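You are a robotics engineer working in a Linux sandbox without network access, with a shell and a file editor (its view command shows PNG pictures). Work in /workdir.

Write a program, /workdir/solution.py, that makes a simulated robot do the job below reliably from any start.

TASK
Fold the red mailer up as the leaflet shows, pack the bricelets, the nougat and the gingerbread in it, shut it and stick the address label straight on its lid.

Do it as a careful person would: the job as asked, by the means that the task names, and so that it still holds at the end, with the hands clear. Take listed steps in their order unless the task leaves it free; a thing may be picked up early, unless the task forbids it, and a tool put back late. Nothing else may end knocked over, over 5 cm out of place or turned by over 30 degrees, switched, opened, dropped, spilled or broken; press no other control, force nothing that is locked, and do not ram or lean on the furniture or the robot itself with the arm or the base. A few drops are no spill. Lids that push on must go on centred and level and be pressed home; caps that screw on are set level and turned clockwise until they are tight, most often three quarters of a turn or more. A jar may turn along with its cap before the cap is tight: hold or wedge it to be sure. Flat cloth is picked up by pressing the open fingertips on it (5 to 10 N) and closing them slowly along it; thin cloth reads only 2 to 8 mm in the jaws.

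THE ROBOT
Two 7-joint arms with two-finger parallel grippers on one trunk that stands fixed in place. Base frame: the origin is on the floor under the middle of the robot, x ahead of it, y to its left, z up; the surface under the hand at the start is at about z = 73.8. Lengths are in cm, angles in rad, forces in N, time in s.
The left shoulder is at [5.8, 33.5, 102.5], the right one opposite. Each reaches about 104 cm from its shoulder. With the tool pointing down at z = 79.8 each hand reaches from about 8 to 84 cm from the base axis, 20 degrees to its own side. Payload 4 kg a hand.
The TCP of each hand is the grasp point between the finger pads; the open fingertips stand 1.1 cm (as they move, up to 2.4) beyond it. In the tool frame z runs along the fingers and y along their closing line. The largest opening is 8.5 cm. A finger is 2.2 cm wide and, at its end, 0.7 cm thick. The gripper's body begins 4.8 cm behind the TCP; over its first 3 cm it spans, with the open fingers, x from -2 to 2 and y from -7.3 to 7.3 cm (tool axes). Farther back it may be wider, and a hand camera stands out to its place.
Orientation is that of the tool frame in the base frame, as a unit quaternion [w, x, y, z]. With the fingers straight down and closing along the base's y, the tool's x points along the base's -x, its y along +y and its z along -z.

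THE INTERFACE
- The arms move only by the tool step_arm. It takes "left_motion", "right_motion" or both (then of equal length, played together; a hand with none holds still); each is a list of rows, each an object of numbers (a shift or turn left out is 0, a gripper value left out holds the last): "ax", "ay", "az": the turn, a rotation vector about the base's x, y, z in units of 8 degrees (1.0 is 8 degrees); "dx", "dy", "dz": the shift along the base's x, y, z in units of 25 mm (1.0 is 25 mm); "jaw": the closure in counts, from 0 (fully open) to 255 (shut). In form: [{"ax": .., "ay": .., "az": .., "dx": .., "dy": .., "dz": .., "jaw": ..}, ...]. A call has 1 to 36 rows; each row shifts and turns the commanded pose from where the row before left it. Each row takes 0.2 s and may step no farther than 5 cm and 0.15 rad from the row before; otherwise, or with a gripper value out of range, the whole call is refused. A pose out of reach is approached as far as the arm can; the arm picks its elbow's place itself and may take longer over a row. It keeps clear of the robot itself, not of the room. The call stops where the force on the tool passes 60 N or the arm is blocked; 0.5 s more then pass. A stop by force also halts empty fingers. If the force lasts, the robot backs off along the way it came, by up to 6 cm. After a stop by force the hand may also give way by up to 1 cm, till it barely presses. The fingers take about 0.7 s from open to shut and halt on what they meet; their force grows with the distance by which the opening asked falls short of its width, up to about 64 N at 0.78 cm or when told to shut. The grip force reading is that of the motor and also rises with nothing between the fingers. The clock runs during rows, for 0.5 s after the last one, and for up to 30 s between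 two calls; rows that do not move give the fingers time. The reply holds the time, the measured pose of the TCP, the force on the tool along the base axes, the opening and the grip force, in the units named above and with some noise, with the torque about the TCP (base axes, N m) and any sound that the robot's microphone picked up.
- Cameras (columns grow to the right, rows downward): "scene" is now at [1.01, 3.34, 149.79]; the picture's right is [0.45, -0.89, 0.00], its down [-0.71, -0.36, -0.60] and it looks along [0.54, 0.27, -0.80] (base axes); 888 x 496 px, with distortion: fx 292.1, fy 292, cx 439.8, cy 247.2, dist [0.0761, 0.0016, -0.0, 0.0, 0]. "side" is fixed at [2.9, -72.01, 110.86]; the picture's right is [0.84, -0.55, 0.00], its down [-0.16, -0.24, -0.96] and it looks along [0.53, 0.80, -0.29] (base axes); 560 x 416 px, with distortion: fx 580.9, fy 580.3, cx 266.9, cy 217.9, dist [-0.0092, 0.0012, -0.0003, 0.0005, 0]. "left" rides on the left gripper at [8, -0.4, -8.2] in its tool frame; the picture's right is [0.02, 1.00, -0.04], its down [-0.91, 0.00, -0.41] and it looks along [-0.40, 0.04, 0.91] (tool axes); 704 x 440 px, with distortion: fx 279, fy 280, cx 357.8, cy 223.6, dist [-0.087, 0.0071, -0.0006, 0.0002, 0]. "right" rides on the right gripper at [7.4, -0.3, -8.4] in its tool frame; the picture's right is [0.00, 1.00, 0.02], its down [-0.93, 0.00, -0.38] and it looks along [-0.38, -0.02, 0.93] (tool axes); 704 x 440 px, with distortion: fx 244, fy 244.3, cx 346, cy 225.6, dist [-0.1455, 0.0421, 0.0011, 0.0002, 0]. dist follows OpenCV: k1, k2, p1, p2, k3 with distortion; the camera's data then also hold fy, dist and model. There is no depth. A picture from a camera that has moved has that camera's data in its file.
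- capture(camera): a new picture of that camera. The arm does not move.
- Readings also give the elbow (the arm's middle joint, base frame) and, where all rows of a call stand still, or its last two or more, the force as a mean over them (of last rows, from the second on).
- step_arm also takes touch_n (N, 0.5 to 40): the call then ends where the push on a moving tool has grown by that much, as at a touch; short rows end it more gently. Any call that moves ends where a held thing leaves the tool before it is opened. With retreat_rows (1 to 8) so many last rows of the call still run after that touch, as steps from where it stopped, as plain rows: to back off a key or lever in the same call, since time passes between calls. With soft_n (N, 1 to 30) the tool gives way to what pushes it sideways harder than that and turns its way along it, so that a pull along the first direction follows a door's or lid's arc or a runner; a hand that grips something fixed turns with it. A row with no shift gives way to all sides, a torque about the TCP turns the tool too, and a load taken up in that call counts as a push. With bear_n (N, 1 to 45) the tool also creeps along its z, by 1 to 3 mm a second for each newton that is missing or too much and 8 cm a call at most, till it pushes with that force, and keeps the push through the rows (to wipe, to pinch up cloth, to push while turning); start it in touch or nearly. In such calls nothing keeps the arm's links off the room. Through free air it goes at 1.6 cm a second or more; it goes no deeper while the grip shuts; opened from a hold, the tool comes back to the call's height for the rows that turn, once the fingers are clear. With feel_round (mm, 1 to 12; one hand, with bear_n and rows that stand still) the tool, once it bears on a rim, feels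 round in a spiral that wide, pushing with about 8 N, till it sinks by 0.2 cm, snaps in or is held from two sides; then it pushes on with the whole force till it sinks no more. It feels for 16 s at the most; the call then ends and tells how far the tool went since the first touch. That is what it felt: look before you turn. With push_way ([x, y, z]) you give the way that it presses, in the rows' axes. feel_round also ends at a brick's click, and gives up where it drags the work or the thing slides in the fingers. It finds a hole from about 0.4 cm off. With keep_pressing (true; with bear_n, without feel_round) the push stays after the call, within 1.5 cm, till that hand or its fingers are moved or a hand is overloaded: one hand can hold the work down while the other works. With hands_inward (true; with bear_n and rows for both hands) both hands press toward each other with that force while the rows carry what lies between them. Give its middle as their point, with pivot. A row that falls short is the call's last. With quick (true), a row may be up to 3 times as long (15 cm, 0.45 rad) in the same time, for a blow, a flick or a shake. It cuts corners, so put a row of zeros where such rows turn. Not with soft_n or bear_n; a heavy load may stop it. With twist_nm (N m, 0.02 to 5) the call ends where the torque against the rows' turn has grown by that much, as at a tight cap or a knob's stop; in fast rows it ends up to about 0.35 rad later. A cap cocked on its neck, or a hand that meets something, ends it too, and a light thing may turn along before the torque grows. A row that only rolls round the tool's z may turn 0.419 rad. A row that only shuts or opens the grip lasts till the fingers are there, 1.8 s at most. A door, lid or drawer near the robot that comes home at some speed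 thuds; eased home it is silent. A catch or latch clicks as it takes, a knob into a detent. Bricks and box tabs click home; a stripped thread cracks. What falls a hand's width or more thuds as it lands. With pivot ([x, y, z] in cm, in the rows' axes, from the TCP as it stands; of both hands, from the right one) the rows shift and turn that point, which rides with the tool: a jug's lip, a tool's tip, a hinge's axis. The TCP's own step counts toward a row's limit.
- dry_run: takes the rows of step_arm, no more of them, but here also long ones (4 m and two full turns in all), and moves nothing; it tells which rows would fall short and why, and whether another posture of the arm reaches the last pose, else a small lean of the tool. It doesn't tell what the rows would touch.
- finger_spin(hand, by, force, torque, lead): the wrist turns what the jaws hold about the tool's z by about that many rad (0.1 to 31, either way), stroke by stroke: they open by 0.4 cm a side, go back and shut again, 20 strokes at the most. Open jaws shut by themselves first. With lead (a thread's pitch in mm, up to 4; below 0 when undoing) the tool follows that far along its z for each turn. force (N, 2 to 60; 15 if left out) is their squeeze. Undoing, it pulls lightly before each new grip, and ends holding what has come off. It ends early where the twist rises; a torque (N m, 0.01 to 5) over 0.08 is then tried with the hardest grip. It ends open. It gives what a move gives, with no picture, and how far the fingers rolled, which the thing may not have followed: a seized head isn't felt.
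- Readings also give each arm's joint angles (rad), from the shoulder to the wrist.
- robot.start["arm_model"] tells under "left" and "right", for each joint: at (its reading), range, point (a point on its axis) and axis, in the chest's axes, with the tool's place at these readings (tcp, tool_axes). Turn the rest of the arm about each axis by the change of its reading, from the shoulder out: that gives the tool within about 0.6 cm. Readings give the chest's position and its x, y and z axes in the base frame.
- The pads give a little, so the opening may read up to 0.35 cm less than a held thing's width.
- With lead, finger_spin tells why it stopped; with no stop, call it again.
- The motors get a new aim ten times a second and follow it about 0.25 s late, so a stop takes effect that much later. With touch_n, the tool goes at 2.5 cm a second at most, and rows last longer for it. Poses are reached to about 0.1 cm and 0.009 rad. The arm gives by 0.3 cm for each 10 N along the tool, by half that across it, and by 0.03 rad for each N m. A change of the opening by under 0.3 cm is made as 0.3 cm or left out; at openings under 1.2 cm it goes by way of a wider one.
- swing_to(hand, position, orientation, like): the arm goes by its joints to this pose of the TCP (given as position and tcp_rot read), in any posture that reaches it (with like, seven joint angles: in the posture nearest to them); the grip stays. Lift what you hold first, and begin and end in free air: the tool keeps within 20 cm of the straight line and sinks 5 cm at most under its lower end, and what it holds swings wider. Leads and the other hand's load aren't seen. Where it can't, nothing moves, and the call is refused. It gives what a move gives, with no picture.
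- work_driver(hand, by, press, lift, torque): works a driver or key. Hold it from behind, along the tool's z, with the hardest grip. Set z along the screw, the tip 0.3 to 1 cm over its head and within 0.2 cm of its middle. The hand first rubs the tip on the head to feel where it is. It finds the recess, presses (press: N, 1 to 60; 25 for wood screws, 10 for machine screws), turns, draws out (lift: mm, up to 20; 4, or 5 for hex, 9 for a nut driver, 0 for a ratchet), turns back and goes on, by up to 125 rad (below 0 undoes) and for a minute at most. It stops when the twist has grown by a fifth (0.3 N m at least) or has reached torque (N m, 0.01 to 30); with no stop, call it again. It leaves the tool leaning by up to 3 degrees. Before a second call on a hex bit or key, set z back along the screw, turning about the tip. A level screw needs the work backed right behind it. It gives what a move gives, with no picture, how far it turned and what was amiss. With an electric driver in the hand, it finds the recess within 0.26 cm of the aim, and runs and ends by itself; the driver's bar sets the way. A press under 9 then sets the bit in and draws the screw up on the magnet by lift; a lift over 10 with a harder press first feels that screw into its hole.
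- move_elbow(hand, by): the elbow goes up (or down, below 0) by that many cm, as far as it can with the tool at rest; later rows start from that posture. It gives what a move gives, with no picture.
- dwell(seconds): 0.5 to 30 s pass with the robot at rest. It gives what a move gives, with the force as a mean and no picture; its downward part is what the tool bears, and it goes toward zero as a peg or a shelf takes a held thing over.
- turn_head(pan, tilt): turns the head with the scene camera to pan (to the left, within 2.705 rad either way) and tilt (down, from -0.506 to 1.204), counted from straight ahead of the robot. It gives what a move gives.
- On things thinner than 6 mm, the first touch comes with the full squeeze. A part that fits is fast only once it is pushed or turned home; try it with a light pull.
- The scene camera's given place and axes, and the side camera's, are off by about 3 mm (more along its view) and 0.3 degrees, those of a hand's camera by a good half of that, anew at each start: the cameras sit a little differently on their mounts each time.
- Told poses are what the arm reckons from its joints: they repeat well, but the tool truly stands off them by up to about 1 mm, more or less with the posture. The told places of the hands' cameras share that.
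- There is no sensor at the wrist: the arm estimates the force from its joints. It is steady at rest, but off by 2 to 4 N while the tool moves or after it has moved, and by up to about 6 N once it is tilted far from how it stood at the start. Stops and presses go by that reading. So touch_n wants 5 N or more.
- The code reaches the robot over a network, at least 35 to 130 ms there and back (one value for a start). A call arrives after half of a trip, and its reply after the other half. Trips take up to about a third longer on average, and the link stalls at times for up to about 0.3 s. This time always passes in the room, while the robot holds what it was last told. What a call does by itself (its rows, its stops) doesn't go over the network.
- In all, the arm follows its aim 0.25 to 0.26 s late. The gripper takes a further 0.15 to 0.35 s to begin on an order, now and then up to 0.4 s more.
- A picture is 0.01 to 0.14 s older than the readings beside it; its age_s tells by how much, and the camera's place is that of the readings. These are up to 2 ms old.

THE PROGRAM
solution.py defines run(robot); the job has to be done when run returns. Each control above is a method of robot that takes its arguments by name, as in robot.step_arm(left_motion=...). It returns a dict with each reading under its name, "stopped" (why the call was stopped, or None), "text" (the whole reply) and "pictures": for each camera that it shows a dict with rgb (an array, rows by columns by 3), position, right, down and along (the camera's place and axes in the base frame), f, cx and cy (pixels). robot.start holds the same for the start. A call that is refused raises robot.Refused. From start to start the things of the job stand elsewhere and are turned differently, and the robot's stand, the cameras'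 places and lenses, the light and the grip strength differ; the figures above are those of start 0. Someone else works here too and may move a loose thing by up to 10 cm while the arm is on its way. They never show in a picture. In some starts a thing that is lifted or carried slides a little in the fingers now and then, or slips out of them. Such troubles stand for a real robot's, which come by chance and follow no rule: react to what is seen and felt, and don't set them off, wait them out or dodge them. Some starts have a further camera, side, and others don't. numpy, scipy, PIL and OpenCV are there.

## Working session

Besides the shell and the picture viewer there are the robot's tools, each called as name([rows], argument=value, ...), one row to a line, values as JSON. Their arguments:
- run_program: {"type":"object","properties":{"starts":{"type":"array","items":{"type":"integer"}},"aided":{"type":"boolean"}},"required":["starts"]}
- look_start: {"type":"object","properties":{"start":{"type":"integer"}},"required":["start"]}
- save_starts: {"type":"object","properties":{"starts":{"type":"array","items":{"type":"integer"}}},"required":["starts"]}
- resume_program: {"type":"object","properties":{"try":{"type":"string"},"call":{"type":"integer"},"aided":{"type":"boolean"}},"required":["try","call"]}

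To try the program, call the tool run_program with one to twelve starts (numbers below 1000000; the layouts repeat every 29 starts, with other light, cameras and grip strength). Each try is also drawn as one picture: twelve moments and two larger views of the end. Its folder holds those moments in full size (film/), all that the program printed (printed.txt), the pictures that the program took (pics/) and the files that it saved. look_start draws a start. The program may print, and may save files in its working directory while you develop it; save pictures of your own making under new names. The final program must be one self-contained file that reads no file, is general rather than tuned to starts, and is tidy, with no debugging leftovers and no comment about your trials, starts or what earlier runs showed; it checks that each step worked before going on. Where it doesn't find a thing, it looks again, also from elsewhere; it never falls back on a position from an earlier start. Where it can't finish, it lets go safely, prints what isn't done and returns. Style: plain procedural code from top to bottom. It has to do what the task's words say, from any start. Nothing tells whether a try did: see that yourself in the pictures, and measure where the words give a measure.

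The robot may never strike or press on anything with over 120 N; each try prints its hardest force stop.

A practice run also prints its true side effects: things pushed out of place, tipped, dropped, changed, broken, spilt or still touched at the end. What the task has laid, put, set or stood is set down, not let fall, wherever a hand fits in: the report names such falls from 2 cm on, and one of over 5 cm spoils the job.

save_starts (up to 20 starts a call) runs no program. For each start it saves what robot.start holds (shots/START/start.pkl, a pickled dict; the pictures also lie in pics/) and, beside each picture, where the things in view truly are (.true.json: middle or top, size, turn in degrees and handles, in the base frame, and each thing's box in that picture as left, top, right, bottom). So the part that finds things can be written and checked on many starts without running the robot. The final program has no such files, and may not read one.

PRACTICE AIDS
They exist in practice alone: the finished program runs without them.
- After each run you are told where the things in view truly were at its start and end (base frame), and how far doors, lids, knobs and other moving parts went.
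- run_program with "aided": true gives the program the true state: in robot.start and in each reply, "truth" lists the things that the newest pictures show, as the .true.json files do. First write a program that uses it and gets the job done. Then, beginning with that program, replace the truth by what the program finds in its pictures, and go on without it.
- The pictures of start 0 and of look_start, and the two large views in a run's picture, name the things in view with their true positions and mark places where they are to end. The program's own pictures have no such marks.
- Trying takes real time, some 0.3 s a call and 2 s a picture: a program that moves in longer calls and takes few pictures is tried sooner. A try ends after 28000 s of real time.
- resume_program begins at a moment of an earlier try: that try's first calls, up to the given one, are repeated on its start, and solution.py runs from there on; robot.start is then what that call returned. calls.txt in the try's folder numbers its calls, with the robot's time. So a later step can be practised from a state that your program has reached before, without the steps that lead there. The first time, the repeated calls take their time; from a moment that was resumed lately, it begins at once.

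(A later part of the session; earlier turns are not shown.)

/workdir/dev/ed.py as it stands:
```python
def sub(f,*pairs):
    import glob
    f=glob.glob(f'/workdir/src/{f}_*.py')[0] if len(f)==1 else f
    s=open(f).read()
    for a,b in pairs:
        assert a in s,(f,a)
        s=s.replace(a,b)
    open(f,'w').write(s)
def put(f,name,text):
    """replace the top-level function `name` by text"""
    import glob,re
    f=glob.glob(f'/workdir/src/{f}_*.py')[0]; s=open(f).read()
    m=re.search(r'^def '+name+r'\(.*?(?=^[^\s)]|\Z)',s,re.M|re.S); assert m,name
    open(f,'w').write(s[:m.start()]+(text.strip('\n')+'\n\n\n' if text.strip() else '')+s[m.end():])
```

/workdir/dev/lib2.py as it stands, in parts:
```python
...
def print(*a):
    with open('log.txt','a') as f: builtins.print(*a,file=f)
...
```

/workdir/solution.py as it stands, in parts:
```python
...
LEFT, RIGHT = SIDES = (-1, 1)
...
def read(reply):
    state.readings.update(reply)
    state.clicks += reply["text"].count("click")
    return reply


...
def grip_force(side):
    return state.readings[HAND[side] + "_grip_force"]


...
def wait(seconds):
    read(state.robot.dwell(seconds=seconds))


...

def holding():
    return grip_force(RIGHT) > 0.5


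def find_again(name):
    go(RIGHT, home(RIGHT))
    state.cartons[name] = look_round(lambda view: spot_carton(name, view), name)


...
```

```bash
cd /workdir && cat src/g_lid.py src/h_label.py src/y_run.py; cat src/z_dev.py; cat dev/lg
```

```text
# ---------------------------------------------------------------- the lid

FINGERTIPS = np.array([(i * x, j * y, z) for i in (-1, 1) for j in (-1, 1) for x, y, z in ((1.1, 0.7, 0), (0.7, 1.35, -0.5))])


def lid_end(lean, back=84):
    """The middle of the crease between lid and tuck, with the lid leaning forward from upright."""
    return vec(0, 5.85 + 7.2 * cos(back) - 11.4 * sin(lean), 0.1 + 7.2 * sin(back) + 11.4 * cos(lean))


def on_tuck(side, lean=-2.5, tuck=0.0, opening=0.0, radius=3.6):
    """The jaws over the tuck's end, with the tuck leaning forward from upright."""
    point = lid_end(lean) + vec(side * (2.24 + 0.35 * radius), -radius * sin(tuck), radius * cos(tuck))
    return at(point, turn(X, tuck) @ down(-side * 90, side * 0.35), opening)


def fold_wing(side):
    """One hand steadies the lid by its tuck; the other folds a wing far enough in for it to pass the side wall."""
    def tool(angle):
        return down(180, side * 0.45, np.interp(angle, [60, 165], [0, -0.4]))

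    def behind(angle):
        normal = vec(side * sin(angle), cos(angle), 0)
        finger = 0.1 + np.max(-FINGERTIPS @ tool(angle).T @ normal)
        return at(vec(side * (8.5 + 4.6 * cos(angle)), 6.9 - 4.6 * sin(angle), 13.8) + finger * normal, tool(angle))

    creases = {**OPEN_BOX, ("wing", side): 20}
    move({-side: [at((-side * 20, 0, 26), down(180, -side * 0.35), 5)], side: [at((side * 22, 2, 18), tool(0))]})
    for _ in range(3):
        locate(creases, [side])
        go(-side, on_tuck(-side, opening=5, radius=9), on_tuck(-side, opening=5))
        go(-side, *[on_tuck(-side, opening=g) for g in span(5, 0, 1)])
        wait(0.5)
        if pinching(-side):
            break
        go(-side, on_tuck(-side, opening=5, radius=9))
    else:
        raise Trouble("the tuck could not be taken")
    for farthest in (170, 174, 178):
        go(side, at((side * 19, 10.5, 15), tool(0)), *[behind(a) for a in span(-25, farthest, 12)])
        wait(3)
        go(side, *[behind(a) for a in span(farthest, 80, 10)], at((side * 20, 0, 17), tool(0)))
        locate(creases, [side], ({("wing", side): 95}, {("wing", side): 10}))
        if state.box["wing", side] > 87:
            return
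    raise Trouble("a wing did not stay folded")


def fold_wings():
    side = state.holder = RIGHT if state.box["y"] > 0 else LEFT
    go(RIGHT, home(RIGHT))
    swing_home(RIGHT)
    fold_wing(side)
    go(-side, on_tuck(-side, opening=4))
    go(-side, on_tuck(-side, opening=4, radius=9), at((-side * 22, 2, 26), down(180, -side * 0.35)))
    fold_wing(-side)


def side_view(side):
    """Where a hand's camera sees the lid from the side."""
    return at((side * 24, 1, 12), down(side * 90, side * 0.4), OPEN)


def fold_tuck():
    """The hand that is still on the tuck turns it down while the other holds the box by its side wall."""
    side, tool = state.holder, down(180, 0, -0.25)
    u = -side * 9.08
    shift_elbow(side, -10)
    go(-side, at((-side * 16, -4, 14), tool, 3), at((u, -4.5, 10), tool, 3), at((u, -3.6, 5.3), tool, 3))
    go(-side, at((u, -3.6, 5.3), tool))
    go(side, *[on_tuck(side, -2.5 - 17.5 * f, 75 * f) for f in span(0, 1, 0.1)])
    wait(3)
    go(side, *[on_tuck(side, -20 + 16 * f, 75 - 25 * f) for f in span(0, 1, 0.2)])
    go(side, on_tuck(side, -4, 50, 4))
    go(side, on_tuck(side, -4, 50, 4, 9))
    go(-side, at((u, -3.6, 5.3), tool, 3))
    go(-side, at((u, -4.5, 10), tool, 3), at((-side * 22, -3, 12), tool, 3))
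    go(side, at((side * 6, 2, 28), down(-side * 90, side * 0.35), 4), at((side * 26, 0, 28), down(-side * 120), 4))
    swing_home(side)
    move({s: [side_view(s)] for s in SIDES})
    locate({**OPEN_BOX, "tuck": 15}, SIDES, ({"tuck": 54}, {"tuck": 10}))
    if state.box["tuck"] < 35:
        raise Trouble("the tuck did not stay folded")


def tuck_in(side):
    """Jaws astride the lid's end curl the tuck in behind the front wall, while the other hand backs the box."""
    def touching(point, pitch, opening, finger):
        tool = turn(X, pitch) @ down(side * 90, side * 0.4)
        return at(point + vec(side * 1.8, -0.4 * sin(pitch), 0.4 * cos(pitch)), tool, opening, finger * np.sign(tool[1, 1]))

    def spanning(lean, fold, radius, pitch, opening=None, away=0.0):
        tuck = lean + fold
        away += 0.1 + max(0, 0.7 * cos(tuck - pitch), 1.35 * cos(tuck - pitch) - 0.5 * sin(tuck - pitch))
        point = lid_end(lean, 88) + radius * vec(0, -sin(tuck), cos(tuck)) + away * vec(0, cos(tuck), sin(tuck))
        return touching(point, pitch, opening or radius * sin(fold) / cos(lean - pitch) + 0.2, -1)

    def on_lid(lean, pitch, opening):
        point = lid_end(lean, 88) + 3.3 * vec(0, sin(lean), -cos(lean)) + 0.1 * vec(0, cos(lean), sin(lean))
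        return touching(point, pitch, opening, 1)

    lean, fold = np.clip(state.box["back"] + state.box["lid"] - 90, -10, 50), state.box["tuck"]
    backing = down(0, -side * 0.15, 0.1)
    move({side: [at((side * 20, 6, 28), down(side * 90, side * 0.4), OPEN), spanning(lean, 47 - lean, 2.5, 0, OPEN, 5)],
          -side: [at((-side * 24, 8, 14), down(-side * 45), OPEN), at((-side * 24, 12, 12), down(0), OPEN)]})
    go(side, *[spanning(lean + (50 - lean) * f, fold + (66 - fold) * f, 2 + 0.8 * f, 0, OPEN) for f in span(0, 1, 0.1)])
    go(-side, at((-side * 18, 11, 6), backing, OPEN), at((0, 10.5, 5), backing, OPEN))
    go(-side, at((0, 7, 5), backing, OPEN), step=1)
    go(side, *[spanning(50 + 2 * f, 66 + 44 * f, 2.8 + 0.8 * f, 17 * f) for f in span(0, 1, 0.08)])
    go(side, *[spanning(52 + 16 * f, 110 - 6 * f, 3.6 - 0.4 * f, 17 + 10 * f) for f in span(0, 1, 0.2)])
    go(side, on_lid(69, 20, 4.3))
    go(-side, at((0, 11, 8), backing, OPEN), at((-side * 18, 11, 18), backing, OPEN))
    go(side, on_lid(69, 15, 4.6), on_lid(70, 0, 6.5), on_lid(72, 0, OPEN), step=0.5, turn_step=0.06)
    go(side, *[on_lid(a, 0, OPEN) for a in span(72, 93, 2)], touch_n=10)
    go(side, here(side, (side * 3, 0, 9)))


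def shut_lid():
    for _ in range(3):
        tuck_in(state.holder)
        move({side: [side_view(side)] for side in SIDES})
        locate({"front": 3, "back": 3, "lid": 10, "tuck": 10}, SIDES,
               ({"back": 90, "lid": 90, "tuck": 90}, {"back": 88, "lid": 45, "tuck": 60}))
        if state.box["back"] + state.box["lid"] > 172:
            return
    raise Trouble("the lid did not stay shut")


# ---------------------------------------------------------------- the label

LABEL_SPOT = vec(2, -BAND / 2, 7.35)
LABEL_GRIP = vec(-2.8, -3.05, 0)
HOVER = 9.5


def level_tool(heading, pitch=0.0):
    """Tool axes with the jaws one above the other, pointing that far from +v toward +u."""
    return frame((sin(heading) * cos(pitch), cos(heading) * cos(pitch), -sin(pitch)), (cos(heading), -sin(heading), 0))


def comfort(heading):
    """How well the left arm reaches the label's corner from that heading, both at the feeder and on the lid."""
    margins = [7]
    for place in (state.label, label_spot()):
        work_at(place)
        margins.append(leeway(LEFT, at(LABEL_GRIP, level_tool(heading))))
    return min(margins) - abs(heading - 70) / 20


def peel_label():
    """Pinches the label's overhanging corner, no harder than needed, and peels it off the feeder."""
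    swing_home(LEFT)
    state.label = look_round(spot_label, "label")
    work_at({**state.label, "yaw": -90})
    go(LEFT, at((0, 3, 9), down(180), OPEN))
    seen = measure_label(look(LEFT), state.label)
    if seen["fit"] > 0.6:
        state.label = seen
    go(LEFT, at((-8, -6, 12), down(180), 2))
    state.heading = max(span(50, 90, 2), key=comfort)
    work_at(state.label)
    tool = level_tool(state.heading)
    swing(LEFT, at(LABEL_GRIP - 6 * tool[:, 2] + 8 * UP, tool, 2), HAND_LEVEL)
    go(LEFT, at(LABEL_GRIP - 5 * tool[:, 2], tool, 2))
    go(LEFT, at(LABEL_GRIP, tool, 2), step=1)
    for state.pinch in (0.27, 0.2, 0.13, 0):
        go(LEFT, at(LABEL_GRIP, tool, 1.3))
        go(LEFT, at(LABEL_GRIP, tool, state.pinch))
        if grip_force(LEFT) > 10:
            break
    shifts = (0, 0.1, 1), (0.3, 0.5, 2.5), (0.8, 1, 4), (1.5, 2, 6), (1.5, 2, 9)
    go(LEFT, *[at(LABEL_GRIP + shift, tool, state.pinch) for shift in shifts], step=0.6)


def laying(ahead, height, pitch):
    """The left hand with the label over its place."""
    point = LABEL_GRIP + ahead * level_tool(state.heading)[:, 2] + height * UP
    return at(point, level_tool(state.heading, pitch), state.pinch)


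def label_spot(height=0.0):
    return shifted(state.box, LABEL_SPOT + height * UP, length=state.label["length"], width=state.label["width"])


def carry_label():
    """Carries the label to the lid in stages, with the elbow high enough to keep the wrist bent."""
    for part in (0.3, 0.5, 1):
        go(LEFT, blend(LEFT, state.aim[LEFT], laying(0, HOVER, -4), part))
        if state.readings["left_joint angles"][5] < 1.25:
            shift_elbow(LEFT, 15)


def square_label(aim, height, pitch, roll):
    """Measures the held label and shifts the hand's aim by its error. Tells that error as a share of what is allowed."""
    goal = label_spot(height)
    seen = measure_label(look("scene", RIGHT), {**goal, "pitch": pitch, "roll": roll}, pitch=10, roll=10, z=1)
    if seen["fit"] < 0.6:
        return None
    aim.update({key: aim[key] + goal[key] - seen[key] for key in ("x", "y", "yaw")})
    return max(abs(goal["yaw"] - seen["yaw"]) / 3, apart(goal, seen) / 1.2)


def take_label():
    """Brings the label over the lid and squares it there by sight."""
    go_home()
    swing_home(RIGHT)
    locate()
    for _ in range(3):
        peel_label()
        state.label_aim = label_spot()
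        work_at(state.label_aim)
        carry_label()
        go(RIGHT, at((-1, 2, HOVER + 8), down(90), OPEN))
        for _ in range(3):
            go(LEFT, laying(0, HOVER, -4), step=1)
            wait(1)
            error = square_label(state.label_aim, HOVER - 0.8, -18, 5)
            work_at(state.label_aim)
            if error is None:
                break
            if error < 1:
                return
        move({LEFT: [laying(-8, HOVER, 0)], RIGHT: [home(RIGHT)]})
    raise Trouble("the label could not be brought over the lid")


def lower_label():
    """Lays the label loosely on the lid from its far end; lifts it and does so again if it came to lie askew."""
    way = (2, 6.5, 11), (2, 5, 11), (1, 3.3, 20), (0.3, 1.7, 29)
    for allowed in (1, 1.5, np.inf):
        work_at(state.label_aim)
        move({LEFT: [laying(*way[0])], RIGHT: [at((8, 3, 13), down(90), OPEN)]})
        go(LEFT, *[laying(*point) for point in way[1:]], step=0.4)
        if (square_label(state.label_aim, 0.7, 0, 12) or 0) < allowed:
            return
        go(LEFT, *[laying(*point) for point in way[-2::-1]], step=0.4)


def lay_label():
    """Lays the label down, pins it with the other hand, and presses it on all over."""
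    tool = down(90)
    lower_label()
    go(RIGHT, at((6, 3, 7), tool, 3.5), at((1.5, 1.3, 2.7), tool, 3.5))
    go(RIGHT, at((1.5, 1.3, -0.4), tool, 3.5), step=0.4)
    wait(1)
    go(LEFT, here(LEFT, (0, 0, 0.6), 1.5))
    go(LEFT, here(LEFT, -4 * level_tool(state.heading)[:, 2]), step=0.2)
    go(LEFT, here(LEFT, (-9, 1, 5)))
    work_at(label_spot())
    for opening in (4.4, 7.2, 1.5):
        for u in (0, -2, -4, 2, 4):
            above, on = [at((u, BAND / 2, z), tool, opening) for z in (1.6, -0.4)]
            go(RIGHT, here(RIGHT, (0, 0, 2)), above, on, on, step=1)
    go(RIGHT, here(RIGHT, (0, 0, 3)), at((-2, 4, 15), tool, OPEN))
    locate()
    seen = measure_label(look("scene", RIGHT), label_spot())
    go(RIGHT, home(RIGHT))
    if seen["fit"] < 0.5 or abs(seen["yaw"] - state.box["yaw"]) > 8:
        raise Trouble("the label does not lie straight on the lid")


# ---------------------------------------------------------------- the job

def let_go():
    """Opens both hands and lifts them clear."""
    for side in SIDES:
        try:
            state.aim[side] = (*pose(side), gap(side))
            go(side, here(side, opening=min(gap(side) + 2, OPEN)))
            go(side, here(side, (0, 0, max(3, state.table + 25 - pose(side)[0][2]))), step=2)
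        except (Trouble, state.robot.Refused) as trouble:
            print(f"The {HAND[side]} hand could not be lifted clear: {trouble}")


def run(robot):
    state.robot, state.readings, state.mounts, state.aim = robot, dict(robot.start), {}, {}
    state.table, state.origin, state.axes, state.clicks = 73.8, np.zeros(3), np.eye(3), 0
    steps = [
        ("find the things", survey),
        ("make room", make_room),
        ("raise the front wall", raise_front),
        ("raise the back wall", crease_back),
        ("set the back wall upright", set_back),
        ("build the first side", first_side),
        ("build the second side", second_side),
        ("pack the bricelets", pack, "bricelets"),
        ("pack the nougat", pack, "nougat"),
        ("pack the gingerbread", pack, "gingerbread"),
        ("fold the wings", fold_wings),
        ("fold the tuck", fold_tuck),
        ("shut the lid", shut_lid),
        ("take the label", take_label),
        ("stick the label on", lay_label),
    ]
    for number, (_, step, *arguments) in enumerate(steps):
        try:
            step(*arguments)
        except (Trouble, robot.Refused) as trouble:
            let_go()
            print(f"Stopped: {trouble}. Not done: " + ", ".join(entry[0] for entry in steps[number:]) + ".")
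            return
    let_go()
    print("The mailer is folded, packed, shut and labelled.")


# ================================================================ development wrapper (not part of the final file)
import sys as _sys, pickle as _pk, base64 as _b64, traceback as _tb, zlib as _z
_D = dict(n=0, T={}, step=0, sph={})
np.set_printoptions(precision=2, suppress=True, linewidth=200)
def _log(*a):
    with open('log.txt', 'a') as f: print(*a, file=f)
def _short(n): return ''.join(w[0] for w in n.split()) if ' ' in n else n
def _v(a, k=1): return '(' + ' '.join(f'{x:.{k}f}' for x in a) + ')'
class _Proxy:
    def __init__(s, r): s.r = r; s.start = r.start; s.Refused = r.Refused
    def __getattr__(s, name):
        def call(**kw):
            f = _sys._getframe(1)
            while f.f_code.co_name in ('move', 'go', 'wait', 'swing', 'look', 'shift_elbow', '<listcomp>', '<lambda>'): f = f.f_back
            _D['n'] += 1
            try: r = getattr(s.r, name)(**kw)
            except Exception as e: _log('!REFUSED', name, f.f_code.co_name, f.f_lineno, e); raise
            for t in r.get('truth', []) or []: _D['T'][t['name'].replace('red mailer ', '')] = dict(t, n=_D['n'])
            if name == 'capture':
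                _D['sph'][_D['n']] = robot_spheres(); _pk.dump(_D['sph'], open('spheres.pkl', 'wb')); return r
            state.readings.update(r); _D['moved'] = _D['n']
            hs = [k for k in SIDES if HAND[k] + '_motion' in kw or kw.get('hand') == HAND[k]] or SIDES
            _log(f"#{_D['n']} {f.f_code.co_name}:{f.f_lineno}", *[f"{HAND[k][0].upper()}{_v(fingertips(k))} g{gap(k):.2f}/{r[HAND[k]+'_grip_force']:.1f} F{_v(state.axes.T @ r[HAND[k]+'_contact_force'], 0)}" for k in hs], _truth(_D['n']))
            with open('joints.txt', 'a') as o: print(_D['n'], f.f_code.co_name, *r['left_joint angles'], *r['right_joint angles'], file=o)
            if r['stopped']: _log('!STOP', r['stopped'][:100])
            for l in r['text'].split('\n'):
                if l != 'taken' and not l.startswith(('t:', 'left_', 'right_', 'chest', 'head pan', 'stopped in row')) and 'joints allow' not in l:
                    _log('!TEXT', l[:250], *([r['left_joint angles'], r['right_joint angles']] if 'reach' in l else []))
            return r
        return call
def _truth(since):
    m = _D['T'].get('red mailer')
    if not m or m['n'] < since: return ''
    return f"| {_v(state.axes.T @ (vec(*m['centre']) - state.origin))} {wrap(m['yaw'] - bearing(state.axes[:, 0])):.0f} t{m['tilt']} " + ' '.join(f"{_short(n)}={t['now']:.0f}" for n, t in sorted(_D['T'].items()) if 'now' in t and abs(t['now']) > 1.5 and t['n'] >= since)
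def _show(p, keys=None): return ' '.join(f"{k if isinstance(k, str) else k[0] + str(k[1])}={p[k]:.{2 if k in ('x','y','z','fit','width') else 1}f}" for k in (keys or p) if k in p and (keys or p[k]))
def _wrap(name, after):
    f = globals()[name]
    def g(*a, **k):
        r = f(*a, **k); after(r, *a, **k); return r
    globals()[name] = g
def _thing(n, p, off=0):
    t = _D['T'].get(n)
    return f"| err {_v(placed(p, (0, off, 0)) - t['centre'])} {wrap(p['yaw'] - t['yaw'], 180):.1f} {t['size']} t{t['tilt']}" if t and t['n'] > _D.get('moved', 0) else ''
_wrap('locate', lambda r, creases=None, *a, **k: _log('=box', _show(state.box, ['x', 'y', 'yaw', *(creases or {}), 'fit']), _truth(_D.get('moved', 0))))
_wrap('measure_carton', lambda r, n, *a: _log('=' + n, _show(r), _thing(n, r)))
_wrap('measure_label', lambda r, *a, **k: _log('=label', _show(r, ['x','y','yaw','length','width','fit']), _thing('address label', r, BAND / 2)))
_wrap('find_edge', lambda r, *a: _log('=edge', _show(r)))
_wrap('calibrate', lambda r: _log('=cal', _show(state.box, ['x', 'y', 'z', 'yaw', 'fit']), (_D['T'].get('red mailer') or {}).get('centre')))
_wrap('choose_places', lambda r: _log('=places', _show(state.overhang), _show(state.bench)))
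_wrap('match_outline', lambda r, v, c, sh, *a: r['fit'] <= 0.6 and sh is mailer and _log('!lowfit', _show(r)))
def _step(name):
    f = globals()[name]
    def g(*a):
        if _sys._getframe(1).f_code.co_name != 'run': return f(*a)
        i = _D['step']; _D['step'] += 1
        if i < _FROM or i > _TO: return
        if i == _FROM and _STATE:
            d = _pk.loads(_z.decompress(_b64.b64decode(_STATE))); _D['n'] = d.pop('n'); d['readings'].update(state.readings); vars(state).update(d)
        d = {k: v for k, v in vars(state).items() if k != 'robot'}; d['readings'] = {k: v for k, v in d['readings'].items() if k not in ('pictures', 'truth')}
        _pk.dump(dict(d, n=_D['n']), open(f'state{i}.pkl', 'wb'))
        _log(f"STEP {i} {name} {a} call {_D['n']} t {state.readings['t']}", state.readings['left_joint angles'], state.readings['right_joint angles'])
        try: f(*a)
        except Exception: _log('!FAIL', _tb.format_exc()[-700:]); raise
    globals()[name] = g
for _n in _STEPS: _step(_n)
_run = run
def run(robot):
    _run(_Proxy(robot))
#!/bin/bash
# dev/lg RUN START STEP [pattern] : log of that step (ALL=1: from that step on)
f=$(ls -d /workdir/runs/*$1_start$2)/log.txt
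if [ -n "$ALL" ]; then e='$'; else e="/^STEP $(($3+1)) /"; fi
sed -n "/^STEP $3 /,${e}p" $f | grep -v '^  \|^$\|Traceback\|let_go' | grep -E "${4:-.}" | sed -E 's/\[[-0-9., ]{40,}\]//g; s/ t0 / /; s/-0([ )])/0\1/g' | cut -c1-${W:-165}
```

```bash
cd /workdir && for d in runs/*077_start*; do echo "== $d"; grep -c 'squeeze:' $d/log.txt; grep -E 'pick:[0-9]+|lay_in:|set_aside:' $d/log.txt | awk '{print $2, $6}' | sed -E 's/^([a-z_]+):([0-9]+) /\2 /' | tr '\n' ' ' | cut -c1-900; echo; done
```

```text
== runs/077_start0
128
879 g8.51/0.1 891 g6.61/0.2 893 g6.61/0.2 895 g5.11/2.6 907 g5.11/3.3 909 g5.08/3.0 910 g6.55/0.1 911 g6.55/0.0 879 g8.28/0.0 891 g5.20/0.0 893 g5.20/0.0 895 g3.73/1.9 907 g3.73/2.5 909 g3.73/2.6 910 g5.20/0.1 911 g5.20/0.1 879 g8.51/0.1 891 g6.64/0.1 893 g6.64/0.1 895 g5.20/2.2 907 g5.20/1.2 909 g5.20/1.4 910 g6.68/0.0 911 g6.68/0.1 879 g8.51/0.0 891 g6.52/0.2 893 g6.52/0.0 895 g5.11/2.5 926 g5.11/2.6 926 g5.11/2.7 926 g5.11/2.1 930 g5.11/2.3 934 g5.47/0.1 935 g5.47/0.0 936 g2.52/0.2 938 g2.52/0.0 939 g8.51/0.2 879 g8.51/0.2 891 g5.24/0.0 893 g5.24/0.1 895 g3.67/3.6 926 g3.67/2.9 926 g3.67/3.7 926 g3.67/3.4 930 g3.67/2.8 934 g4.09/0.1 935 g4.09/0.0 936 g2.48/0.1 938 g2.48/0.1 939 g8.51/0.1 879 g8.51/0.0 891 g6.71/0.1 893 g6.71/0.1 895 g5.17/2.9 926 g5.17/2.8 926 g5.17/3.0 926 g5.17/2.7 930 g5.17/2.9 934 g5.53/0.0 935 g5.53/0.1 936 g2.52/0.0 938 g2.52/0.1 939 g8.51/0.0 

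== runs/077_start116
134
879 g8.53/0.1 891 g6.59/0.0 893 g6.59/0.1 895 g5.16/2.4 907 g5.16/2.3 909 g5.16/2.8 910 g6.64/0.1 911 g6.64/0.0 879 g8.48/0.1 891 g5.40/0.1 893 g5.40/0.1 895 g3.75/2.0 907 g3.75/2.7 909 g3.75/2.4 910 g5.24/0.2 911 g5.24/0.1 879 g8.53/0.1 891 g6.72/0.1 893 g6.72/0.0 895 g5.21/3.1 907 g5.21/3.1 909 g5.21/2.9 910 g6.67/0.0 911 g6.67/0.1 879 g8.53/0.0 891 g6.59/0.0 893 g6.59/0.1 895 g5.16/2.3 926 g5.16/2.1 926 g5.16/2.1 926 g5.16/2.0 930 g5.16/1.6 934 g5.51/0.1 935 g5.51/0.0 936 g2.51/0.1 938 g2.51/0.0 939 g8.53/1.3 879 g8.53/0.1 891 g5.43/0.0 893 g5.43/0.0 895 g3.73/3.1 926 g3.73/3.3 926 g3.73/2.6 926 g3.75/3.6 930 g3.73/3.2 934 g4.13/0.1 935 g4.13/0.1 936 g2.51/0.1 938 g2.51/0.0 939 g8.53/0.0 879 g8.53/0.0 891 g6.72/0.1 893 g6.72/0.1 895 g5.21/2.2 926 g5.21/2.9 926 g5.21/2.9 926 g5.21/2.9 930 g5.21/3.0 934 g5.67/0.1 935 g5.67/0.0 936 g2.48/0.0 938 g2.48/0.1 939 g8.53/0.0 

== runs/077_start117
140
879 g8.51/0.1 891 g6.59/0.2 893 g6.59/0.0 895 g5.12/3.2 907 g5.12/2.8 909 g5.12/3.3 910 g6.59/0.1 911 g6.59/0.1 879 g8.51/0.0 891 g5.31/0.0 893 g5.31/0.0 895 g3.68/1.0 907 g3.68/1.8 909 g3.68/2.4 910 g5.15/0.0 911 g5.15/0.0 879 g8.51/0.3 891 g6.72/0.0 893 g6.72/0.0 895 g5.12/3.6 907 g5.12/3.0 909 g5.12/3.4 910 g6.59/0.0 911 g6.59/0.0 879 g8.51/0.1 891 g6.56/0.1 893 g6.56/0.1 895 g5.12/2.3 926 g5.12/2.9 926 g5.12/2.8 926 g5.12/2.3 930 g5.12/2.7 934 g5.47/0.0 935 g5.47/0.0 936 g2.48/0.1 938 g2.48/0.0 939 g8.51/0.1 879 g8.51/0.1 891 g5.41/0.2 893 g5.41/0.1 895 g3.71/1.4 926 g3.71/1.7 926 g3.71/0.9 926 g3.71/1.1 930 g3.71/0.9 934 g4.13/0.1 935 g4.13/0.2 936 g2.53/0.1 938 g2.53/0.0 939 g8.48/0.0 879 g8.48/0.0 891 g6.64/0.0 893 g6.64/0.1 895 g5.15/2.1 926 g5.15/2.7 926 g5.15/2.3 926 g5.15/2.3 930 g5.15/2.6 934 g5.52/0.0 935 g5.52/0.0 936 g2.53/0.1 938 g2.53/0.1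 939 g8.51/0.0 

== runs/077_start118
114
879 g8.52/0.1 891 g6.60/0.0 893 g6.60/0.1 895 g5.16/2.1 907 g5.16/2.7 909 g5.16/2.4 910 g6.64/0.1 911 g6.64/0.1 879 g8.32/0.1 891 g5.53/0.0 899 g5.53/0.1 900 g5.53/0.1 879 g8.52/0.4 879 g8.52/0.1 891 g5.53/0.1 893 g5.53/0.0 895 g3.80/2.0 907 g3.80/2.2 909 g3.80/2.4 910 g5.28/0.1 911 g5.28/0.2 879 g8.52/0.1 891 g6.60/0.0 893 g6.60/0.1 895 g5.16/2.6 926 g5.16/3.3 926 g5.16/2.8 926 g5.16/2.9 930 g5.16/2.5 934 g5.60/0.0 935 g5.64/0.0 936 g2.48/0.0 938 g2.48/0.1 939 g8.52/0.7 879 g8.52/0.0 891 g5.40/0.1 893 g5.40/0.0 895 g3.80/2.7 926 g3.80/2.8 926 g3.80/2.8 926 g3.80/2.6 930 g3.80/2.9 934 g4.16/0.0 935 g4.20/0.0 936 g2.48/0.0 938 g2.48/0.1 939 g8.52/0.1 879 g8.52/0.0 891 g7.44/0.0 893 g7.44/0.0 895 g5.92/2.7 926 g5.92/3.1 926 g5.92/2.6 926 g5.92/2.2 930 g5.92/2.3 934 g6.36/0.0 935 g6.40/0.1 936 g2.48/0.1 938 g2.48/0.0 939 g8.52/0.1 

== runs/077_start123
88
879 g8.52/0.2 891 g5.19/0.1 893 g5.19/0.2 895 g3.81/1.7 907 g3.81/1.8 909 g3.81/1.7 910 g5.31/0.0 911 g5.31/0.1 879 g8.28/0.1 891 g6.81/0.1 893 g6.81/0.1 895 g5.37/1.6 907 g5.37/2.3 909 g5.37/1.7 910 g6.84/0.1 911 g6.84/0.1 879 g8.49/0.0 891 g6.48/0.0 893 g6.48/0.2 895 g5.13/2.4 926 g5.13/2.7 926 g5.13/3.0 926 g5.13/2.9 930 g5.13/2.3 934 g5.55/0.2 935 g5.55/0.1 936 g2.43/0.1 938 g2.43/0.0 939 g8.52/0.1 879 g8.52/0.1 891 g5.25/0.0 893 g5.25/0.0 895 g3.84/2.0 926 g3.84/1.5 926 g3.84/0.9 926 g3.84/1.6 930 g3.84/0.9 934 g4.20/0.1 935 g4.20/0.1 936 g2.52/0.0 938 g2.52/0.2 939 g8.52/0.0 879 g8.52/0.2 891 g6.72/0.2 893 g6.72/0.1 895 g5.31/2.3 926 g5.37/2.4 926 g5.37/1.7 926 g5.37/1.8 930 g5.31/2.1 934 g5.73/0.0 935 g5.73/0.2 936 g2.52/0.1 938 g2.52/0.0 939 g8.52/0.1 

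== runs/077_start153
50
879 g8.51/0.2 891 g6.51/0.1 893 g6.51/0.1 895 g5.17/2.9 926 g5.17/2.5 926 g5.17/2.4 926 g5.17/2.6 930 g5.17/2.2 934 g5.52/0.0 935 g5.52/0.0 936 g2.53/0.2 938 g2.53/0.0 939 g8.51/0.1 879 g8.51/0.1 891 g5.19/0.1 893 g5.19/0.0 895 g3.92/1.5 926 g3.92/2.4 926 g3.92/2.0 926 g3.92/2.0 930 g3.92/2.5 934 g4.31/0.0 935 g4.31/0.2 936 g2.53/0.2 938 g2.53/0.1 939 g8.47/0.0 879 g8.47/0.0 891 g6.93/0.1 893 g6.93/0.0 895 g5.48/2.6 926 g5.48/2.6 926 g5.48/2.1 926 g5.48/2.8 930 g5.48/2.9 934 g5.87/0.1 935 g5.87/0.0 936 g2.49/0.1 938 g2.49/0.1 939 g8.51/0.1 

== runs/077_start158
46
879 g8.51/0.0 891 g6.56/0.1 893 g6.56/0.0 895 g5.18/1.0 926 g5.18/1.0 926 g5.18/2.3 926 g5.18/1.2 930 g5.18/1.4 934 g5.57/0.0 935 g5.57/0.1 936 g2.43/0.1 938 g2.43/0.1 939 g8.51/0.0 879 g8.51/0.1 891 g5.41/0.1 893 g5.41/0.1 895 g4.00/3.8 926 g4.00/4.2 926 g4.00/4.5 926 g4.00/4.8 930 g4.00/5.1 934 g4.42/0.0 935 g4.42/0.0 936 g2.50/0.1 938 g2.50/0.2 939 g8.48/0.3 879 g8.48/0.1 891 g7.07/0.1 893 g7.07/0.1 895 g5.76/4.3 926 g5.76/4.7 926 g5.76/5.0 926 g5.76/4.9 930 g5.76/4.6 934 g6.24/0.1 935 g6.24/0.0 936 g2.53/0.1 938 g2.53/0.1 939 g8.51/0.1 

== runs/077_start159
68
879 g8.53/0.0 891 g6.44/0.0 893 g6.44/0.1 895 g5.17/3.1 907 g5.17/2.7 909 g5.17/3.2 910 g6.64/0.0 911 g6.64/0.1 879 g8.36/0.1 891 g6.68/0.0 893 g6.68/0.0 895 g5.24/2.3 907 g5.24/2.6 909 g5.24/2.8 910 g6.72/0.0 911 g6.72/0.0 879 g8.53/0.1 891 g6.52/0.1 893 g6.52/0.1 895 g5.17/1.4 926 g5.17/1.5 926 g5.17/1.4 926 g5.17/1.3 930 g5.17/2.0 934 g5.56/0.0 935 g5.56/0.0 936 g2.52/0.0 938 g2.52/0.2 939 g8.53/0.1 879 g8.53/0.1 891 g5.24/0.1 893 g5.24/0.0 895 g4.07/1.9 926 g4.07/2.3 926 g4.07/2.2 926 g4.07/2.4 930 g4.07/2.2 934 g4.48/0.0 935 g4.48/0.1 936 g2.48/0.1 938 g2.48/0.0 939 g8.53/0.0 879 g8.53/0.1 891 g6.59/0.0 893 g6.59/0.1 895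 g5.24/1.6 926 g5.24/2.4 926 g5.24/1.6 926 g5.24/2.3 930 g5.24/2.0 934 g5.64/0.1 935 g5.64/0.1 936 g2.52/0.1 938 g2.52/0.0 939 g8.53/0.0 

== runs/077_start162
48
879 g8.51/0.1 891 g6.52/0.1 893 g6.52/0.0 895 g5.17/1.9 926 g5.17/2.0 926 g5.17/2.1 926 g5.20/2.3 930 g5.20/2.1 934 g5.56/0.1 935 g5.56/0.1 936 g2.45/0.0 938 g2.45/0.1 939 g8.51/0.1 879 g8.51/0.1 891 g5.44/0.0 893 g5.44/0.0 895 g4.16/3.9 926 g4.16/4.5 926 g4.16/3.6 926 g4.16/4.0 930 g4.16/3.6 934 g4.52/0.1 935 g4.52/0.0 936 g2.52/0.2 938 g2.52/0.0 939 g8.51/0.0 879 g8.51/0.0 891 g6.77/0.0 893 g6.77/0.1 895 g5.33/3.3 926 g5.33/3.6 926 g5.33/3.7 926 g5.33/3.5 930 g5.33/3.9 934 g5.72/0.0 935 g5.72/0.0 936 g2.52/0.5 938 g2.52/0.0 939 g8.51/0.2 

== runs/077_start163
70
879 g8.53/0.1 891 g6.73/0.1 893 g6.73/0.1 895 g5.33/3.5 907 g5.33/3.8 909 g5.33/3.5 910 g6.79/0.1 911 g6.79/0.0 879 g8.53/0.1 891 g6.57/0.1 893 g6.57/0.0 895 g5.21/3.7 926 g5.21/4.2 926 g5.21/4.1 926 g5.21/4.2 930 g5.21/3.8 934 g5.64/0.1 935 g5.64/0.1 936 g2.57/0.1 938 g2.57/0.0 939 g8.53/0.1 879 g8.53/0.0 891 g5.12/0.1 893 g5.12/0.1 895 g3.81/2.5 926 g3.81/2.5 926 g3.81/3.0 926 g3.81/2.5 930 g3.81/3.2 934 g4.19/0.1 935 g4.19/0.2 936 g2.48/0.1 938 g2.48/0.1 939 g8.56/0.5 879 g8.53/0.1 891 g6.76/0.2 893 g6.76/0.0 895 g5.33/3.9 926 g5.33/3.6 926 g5.33/3.6 926 g5.33/3.5 930 g5.33/3.6 934 g5.74/0.0 935 g5.74/0.0 936 g2.51/0.0 938 g2.51/0.0 939 g8.53/0.1 
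```

```bash
cd /workdir && python3 - <<'E'
exec(open('dev/ed.py').read())
sub('e',('''def holding():
    return grip_force(RIGHT) > 0.5
''','''def holding():
    """Whether the jaws press on something; the grip is light, so a low reading is taken again."""
    for _ in range(3):
        if grip_force(RIGHT) > 0.5:
            return True
        wait(0.5)
    return False
'''))
E
dev/mk final && wc solution.py && (python3 -m pyflakes solution.py 2>&1 | head); python3 - <<'E'
import ast,re,collections
s=open('/workdir/solution.py').read()
t=ast.parse(s)
names=[n.name for n in t.body if isinstance(n,(ast.FunctionDef,ast.ClassDef))]+[x.id for n in t.body if isinstance(n,ast.Assign) for tg in n.targets for x in ast.walk(tg) if isinstance(x,ast.Name)]
c=collections.Counter(x.id for x in ast.walk(t) if isinstance(x,ast.Name) and isinstance(x.ctx,ast.Load))
print('unused',[n for n in names if not c[n]], 'dups',[n for n,k in collections.Counter(names).items() if k>1])
for f in ast.walk(t):
    if isinstance(f,ast.FunctionDef):
        st={x.id for x in ast.walk(f) if isinstance(x,ast.Name) and isinstance(x.ctx,ast.Store)}|{a.arg for a in f.args.args}
        ld={x.id for x in ast.walk(f) if isinstance(x,ast.Name) and isinstance(x.ctx,ast.Load)}
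        u=st-ld-{'_'}
        if u: print(f.name,u)
print(max(map(len,s.split('\n'))), re.findall(r'truth|open\(|pickle|trial[s ]|start \d|run \d',s))
print(sorted(set(re.findall(r'state\.(\w+)',s))))
E
```

```text
 1631  9459 71426 solution.py
python3.13: No module named pyflakes
unused ['run'] dups []
133 ['trial ', 'trials', 'trial ', 'trials', 'trials']
['aim', 'axes', 'bench', 'box', 'cartons', 'clicks', 'edge', 'heading', 'holder', 'label', 'label_aim', 'mounts', 'origin', 'overhang', 'pinch', 'pulled', 'readings', 'robot', 'table']
```

```bash
cd /workdir && sed -i 's/\btrials\b/variants/g; s/\btrial\b/variant/g' src/b_vision.py && dev/mk final && grep -n 'variant' solution.py && awk 'length>125{print FILENAME": "FNR": "length}' solution.py && cp solution.py dev/final_078.py
```

```text
383:                        variant = {**place, key: place[key] + sign * size * spread[key]}
384:                        value = worth(variant, guess)
387:                        place, best = variant, value
417:        variants = [place] + [{**place, key: place[key] + 0.01 * spread[key]} for key in keys]
418:        shapes = [shape(variant) for variant in variants]
422:            edges = [edges_in(view, polygons, {**state.mounts, **variant}) for variant, polygons in zip(variants, shapes)]
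solution.py: 433: 129
solution.py: 657: 126
solution.py: 750: 132
solution.py: 855: 126
solution.py: 898: 129
solution.py: 990: 128
solution.py: 1176: 133
solution.py: 1253: 127
solution.py: 1273: 128
solution.py: 1331: 126
```

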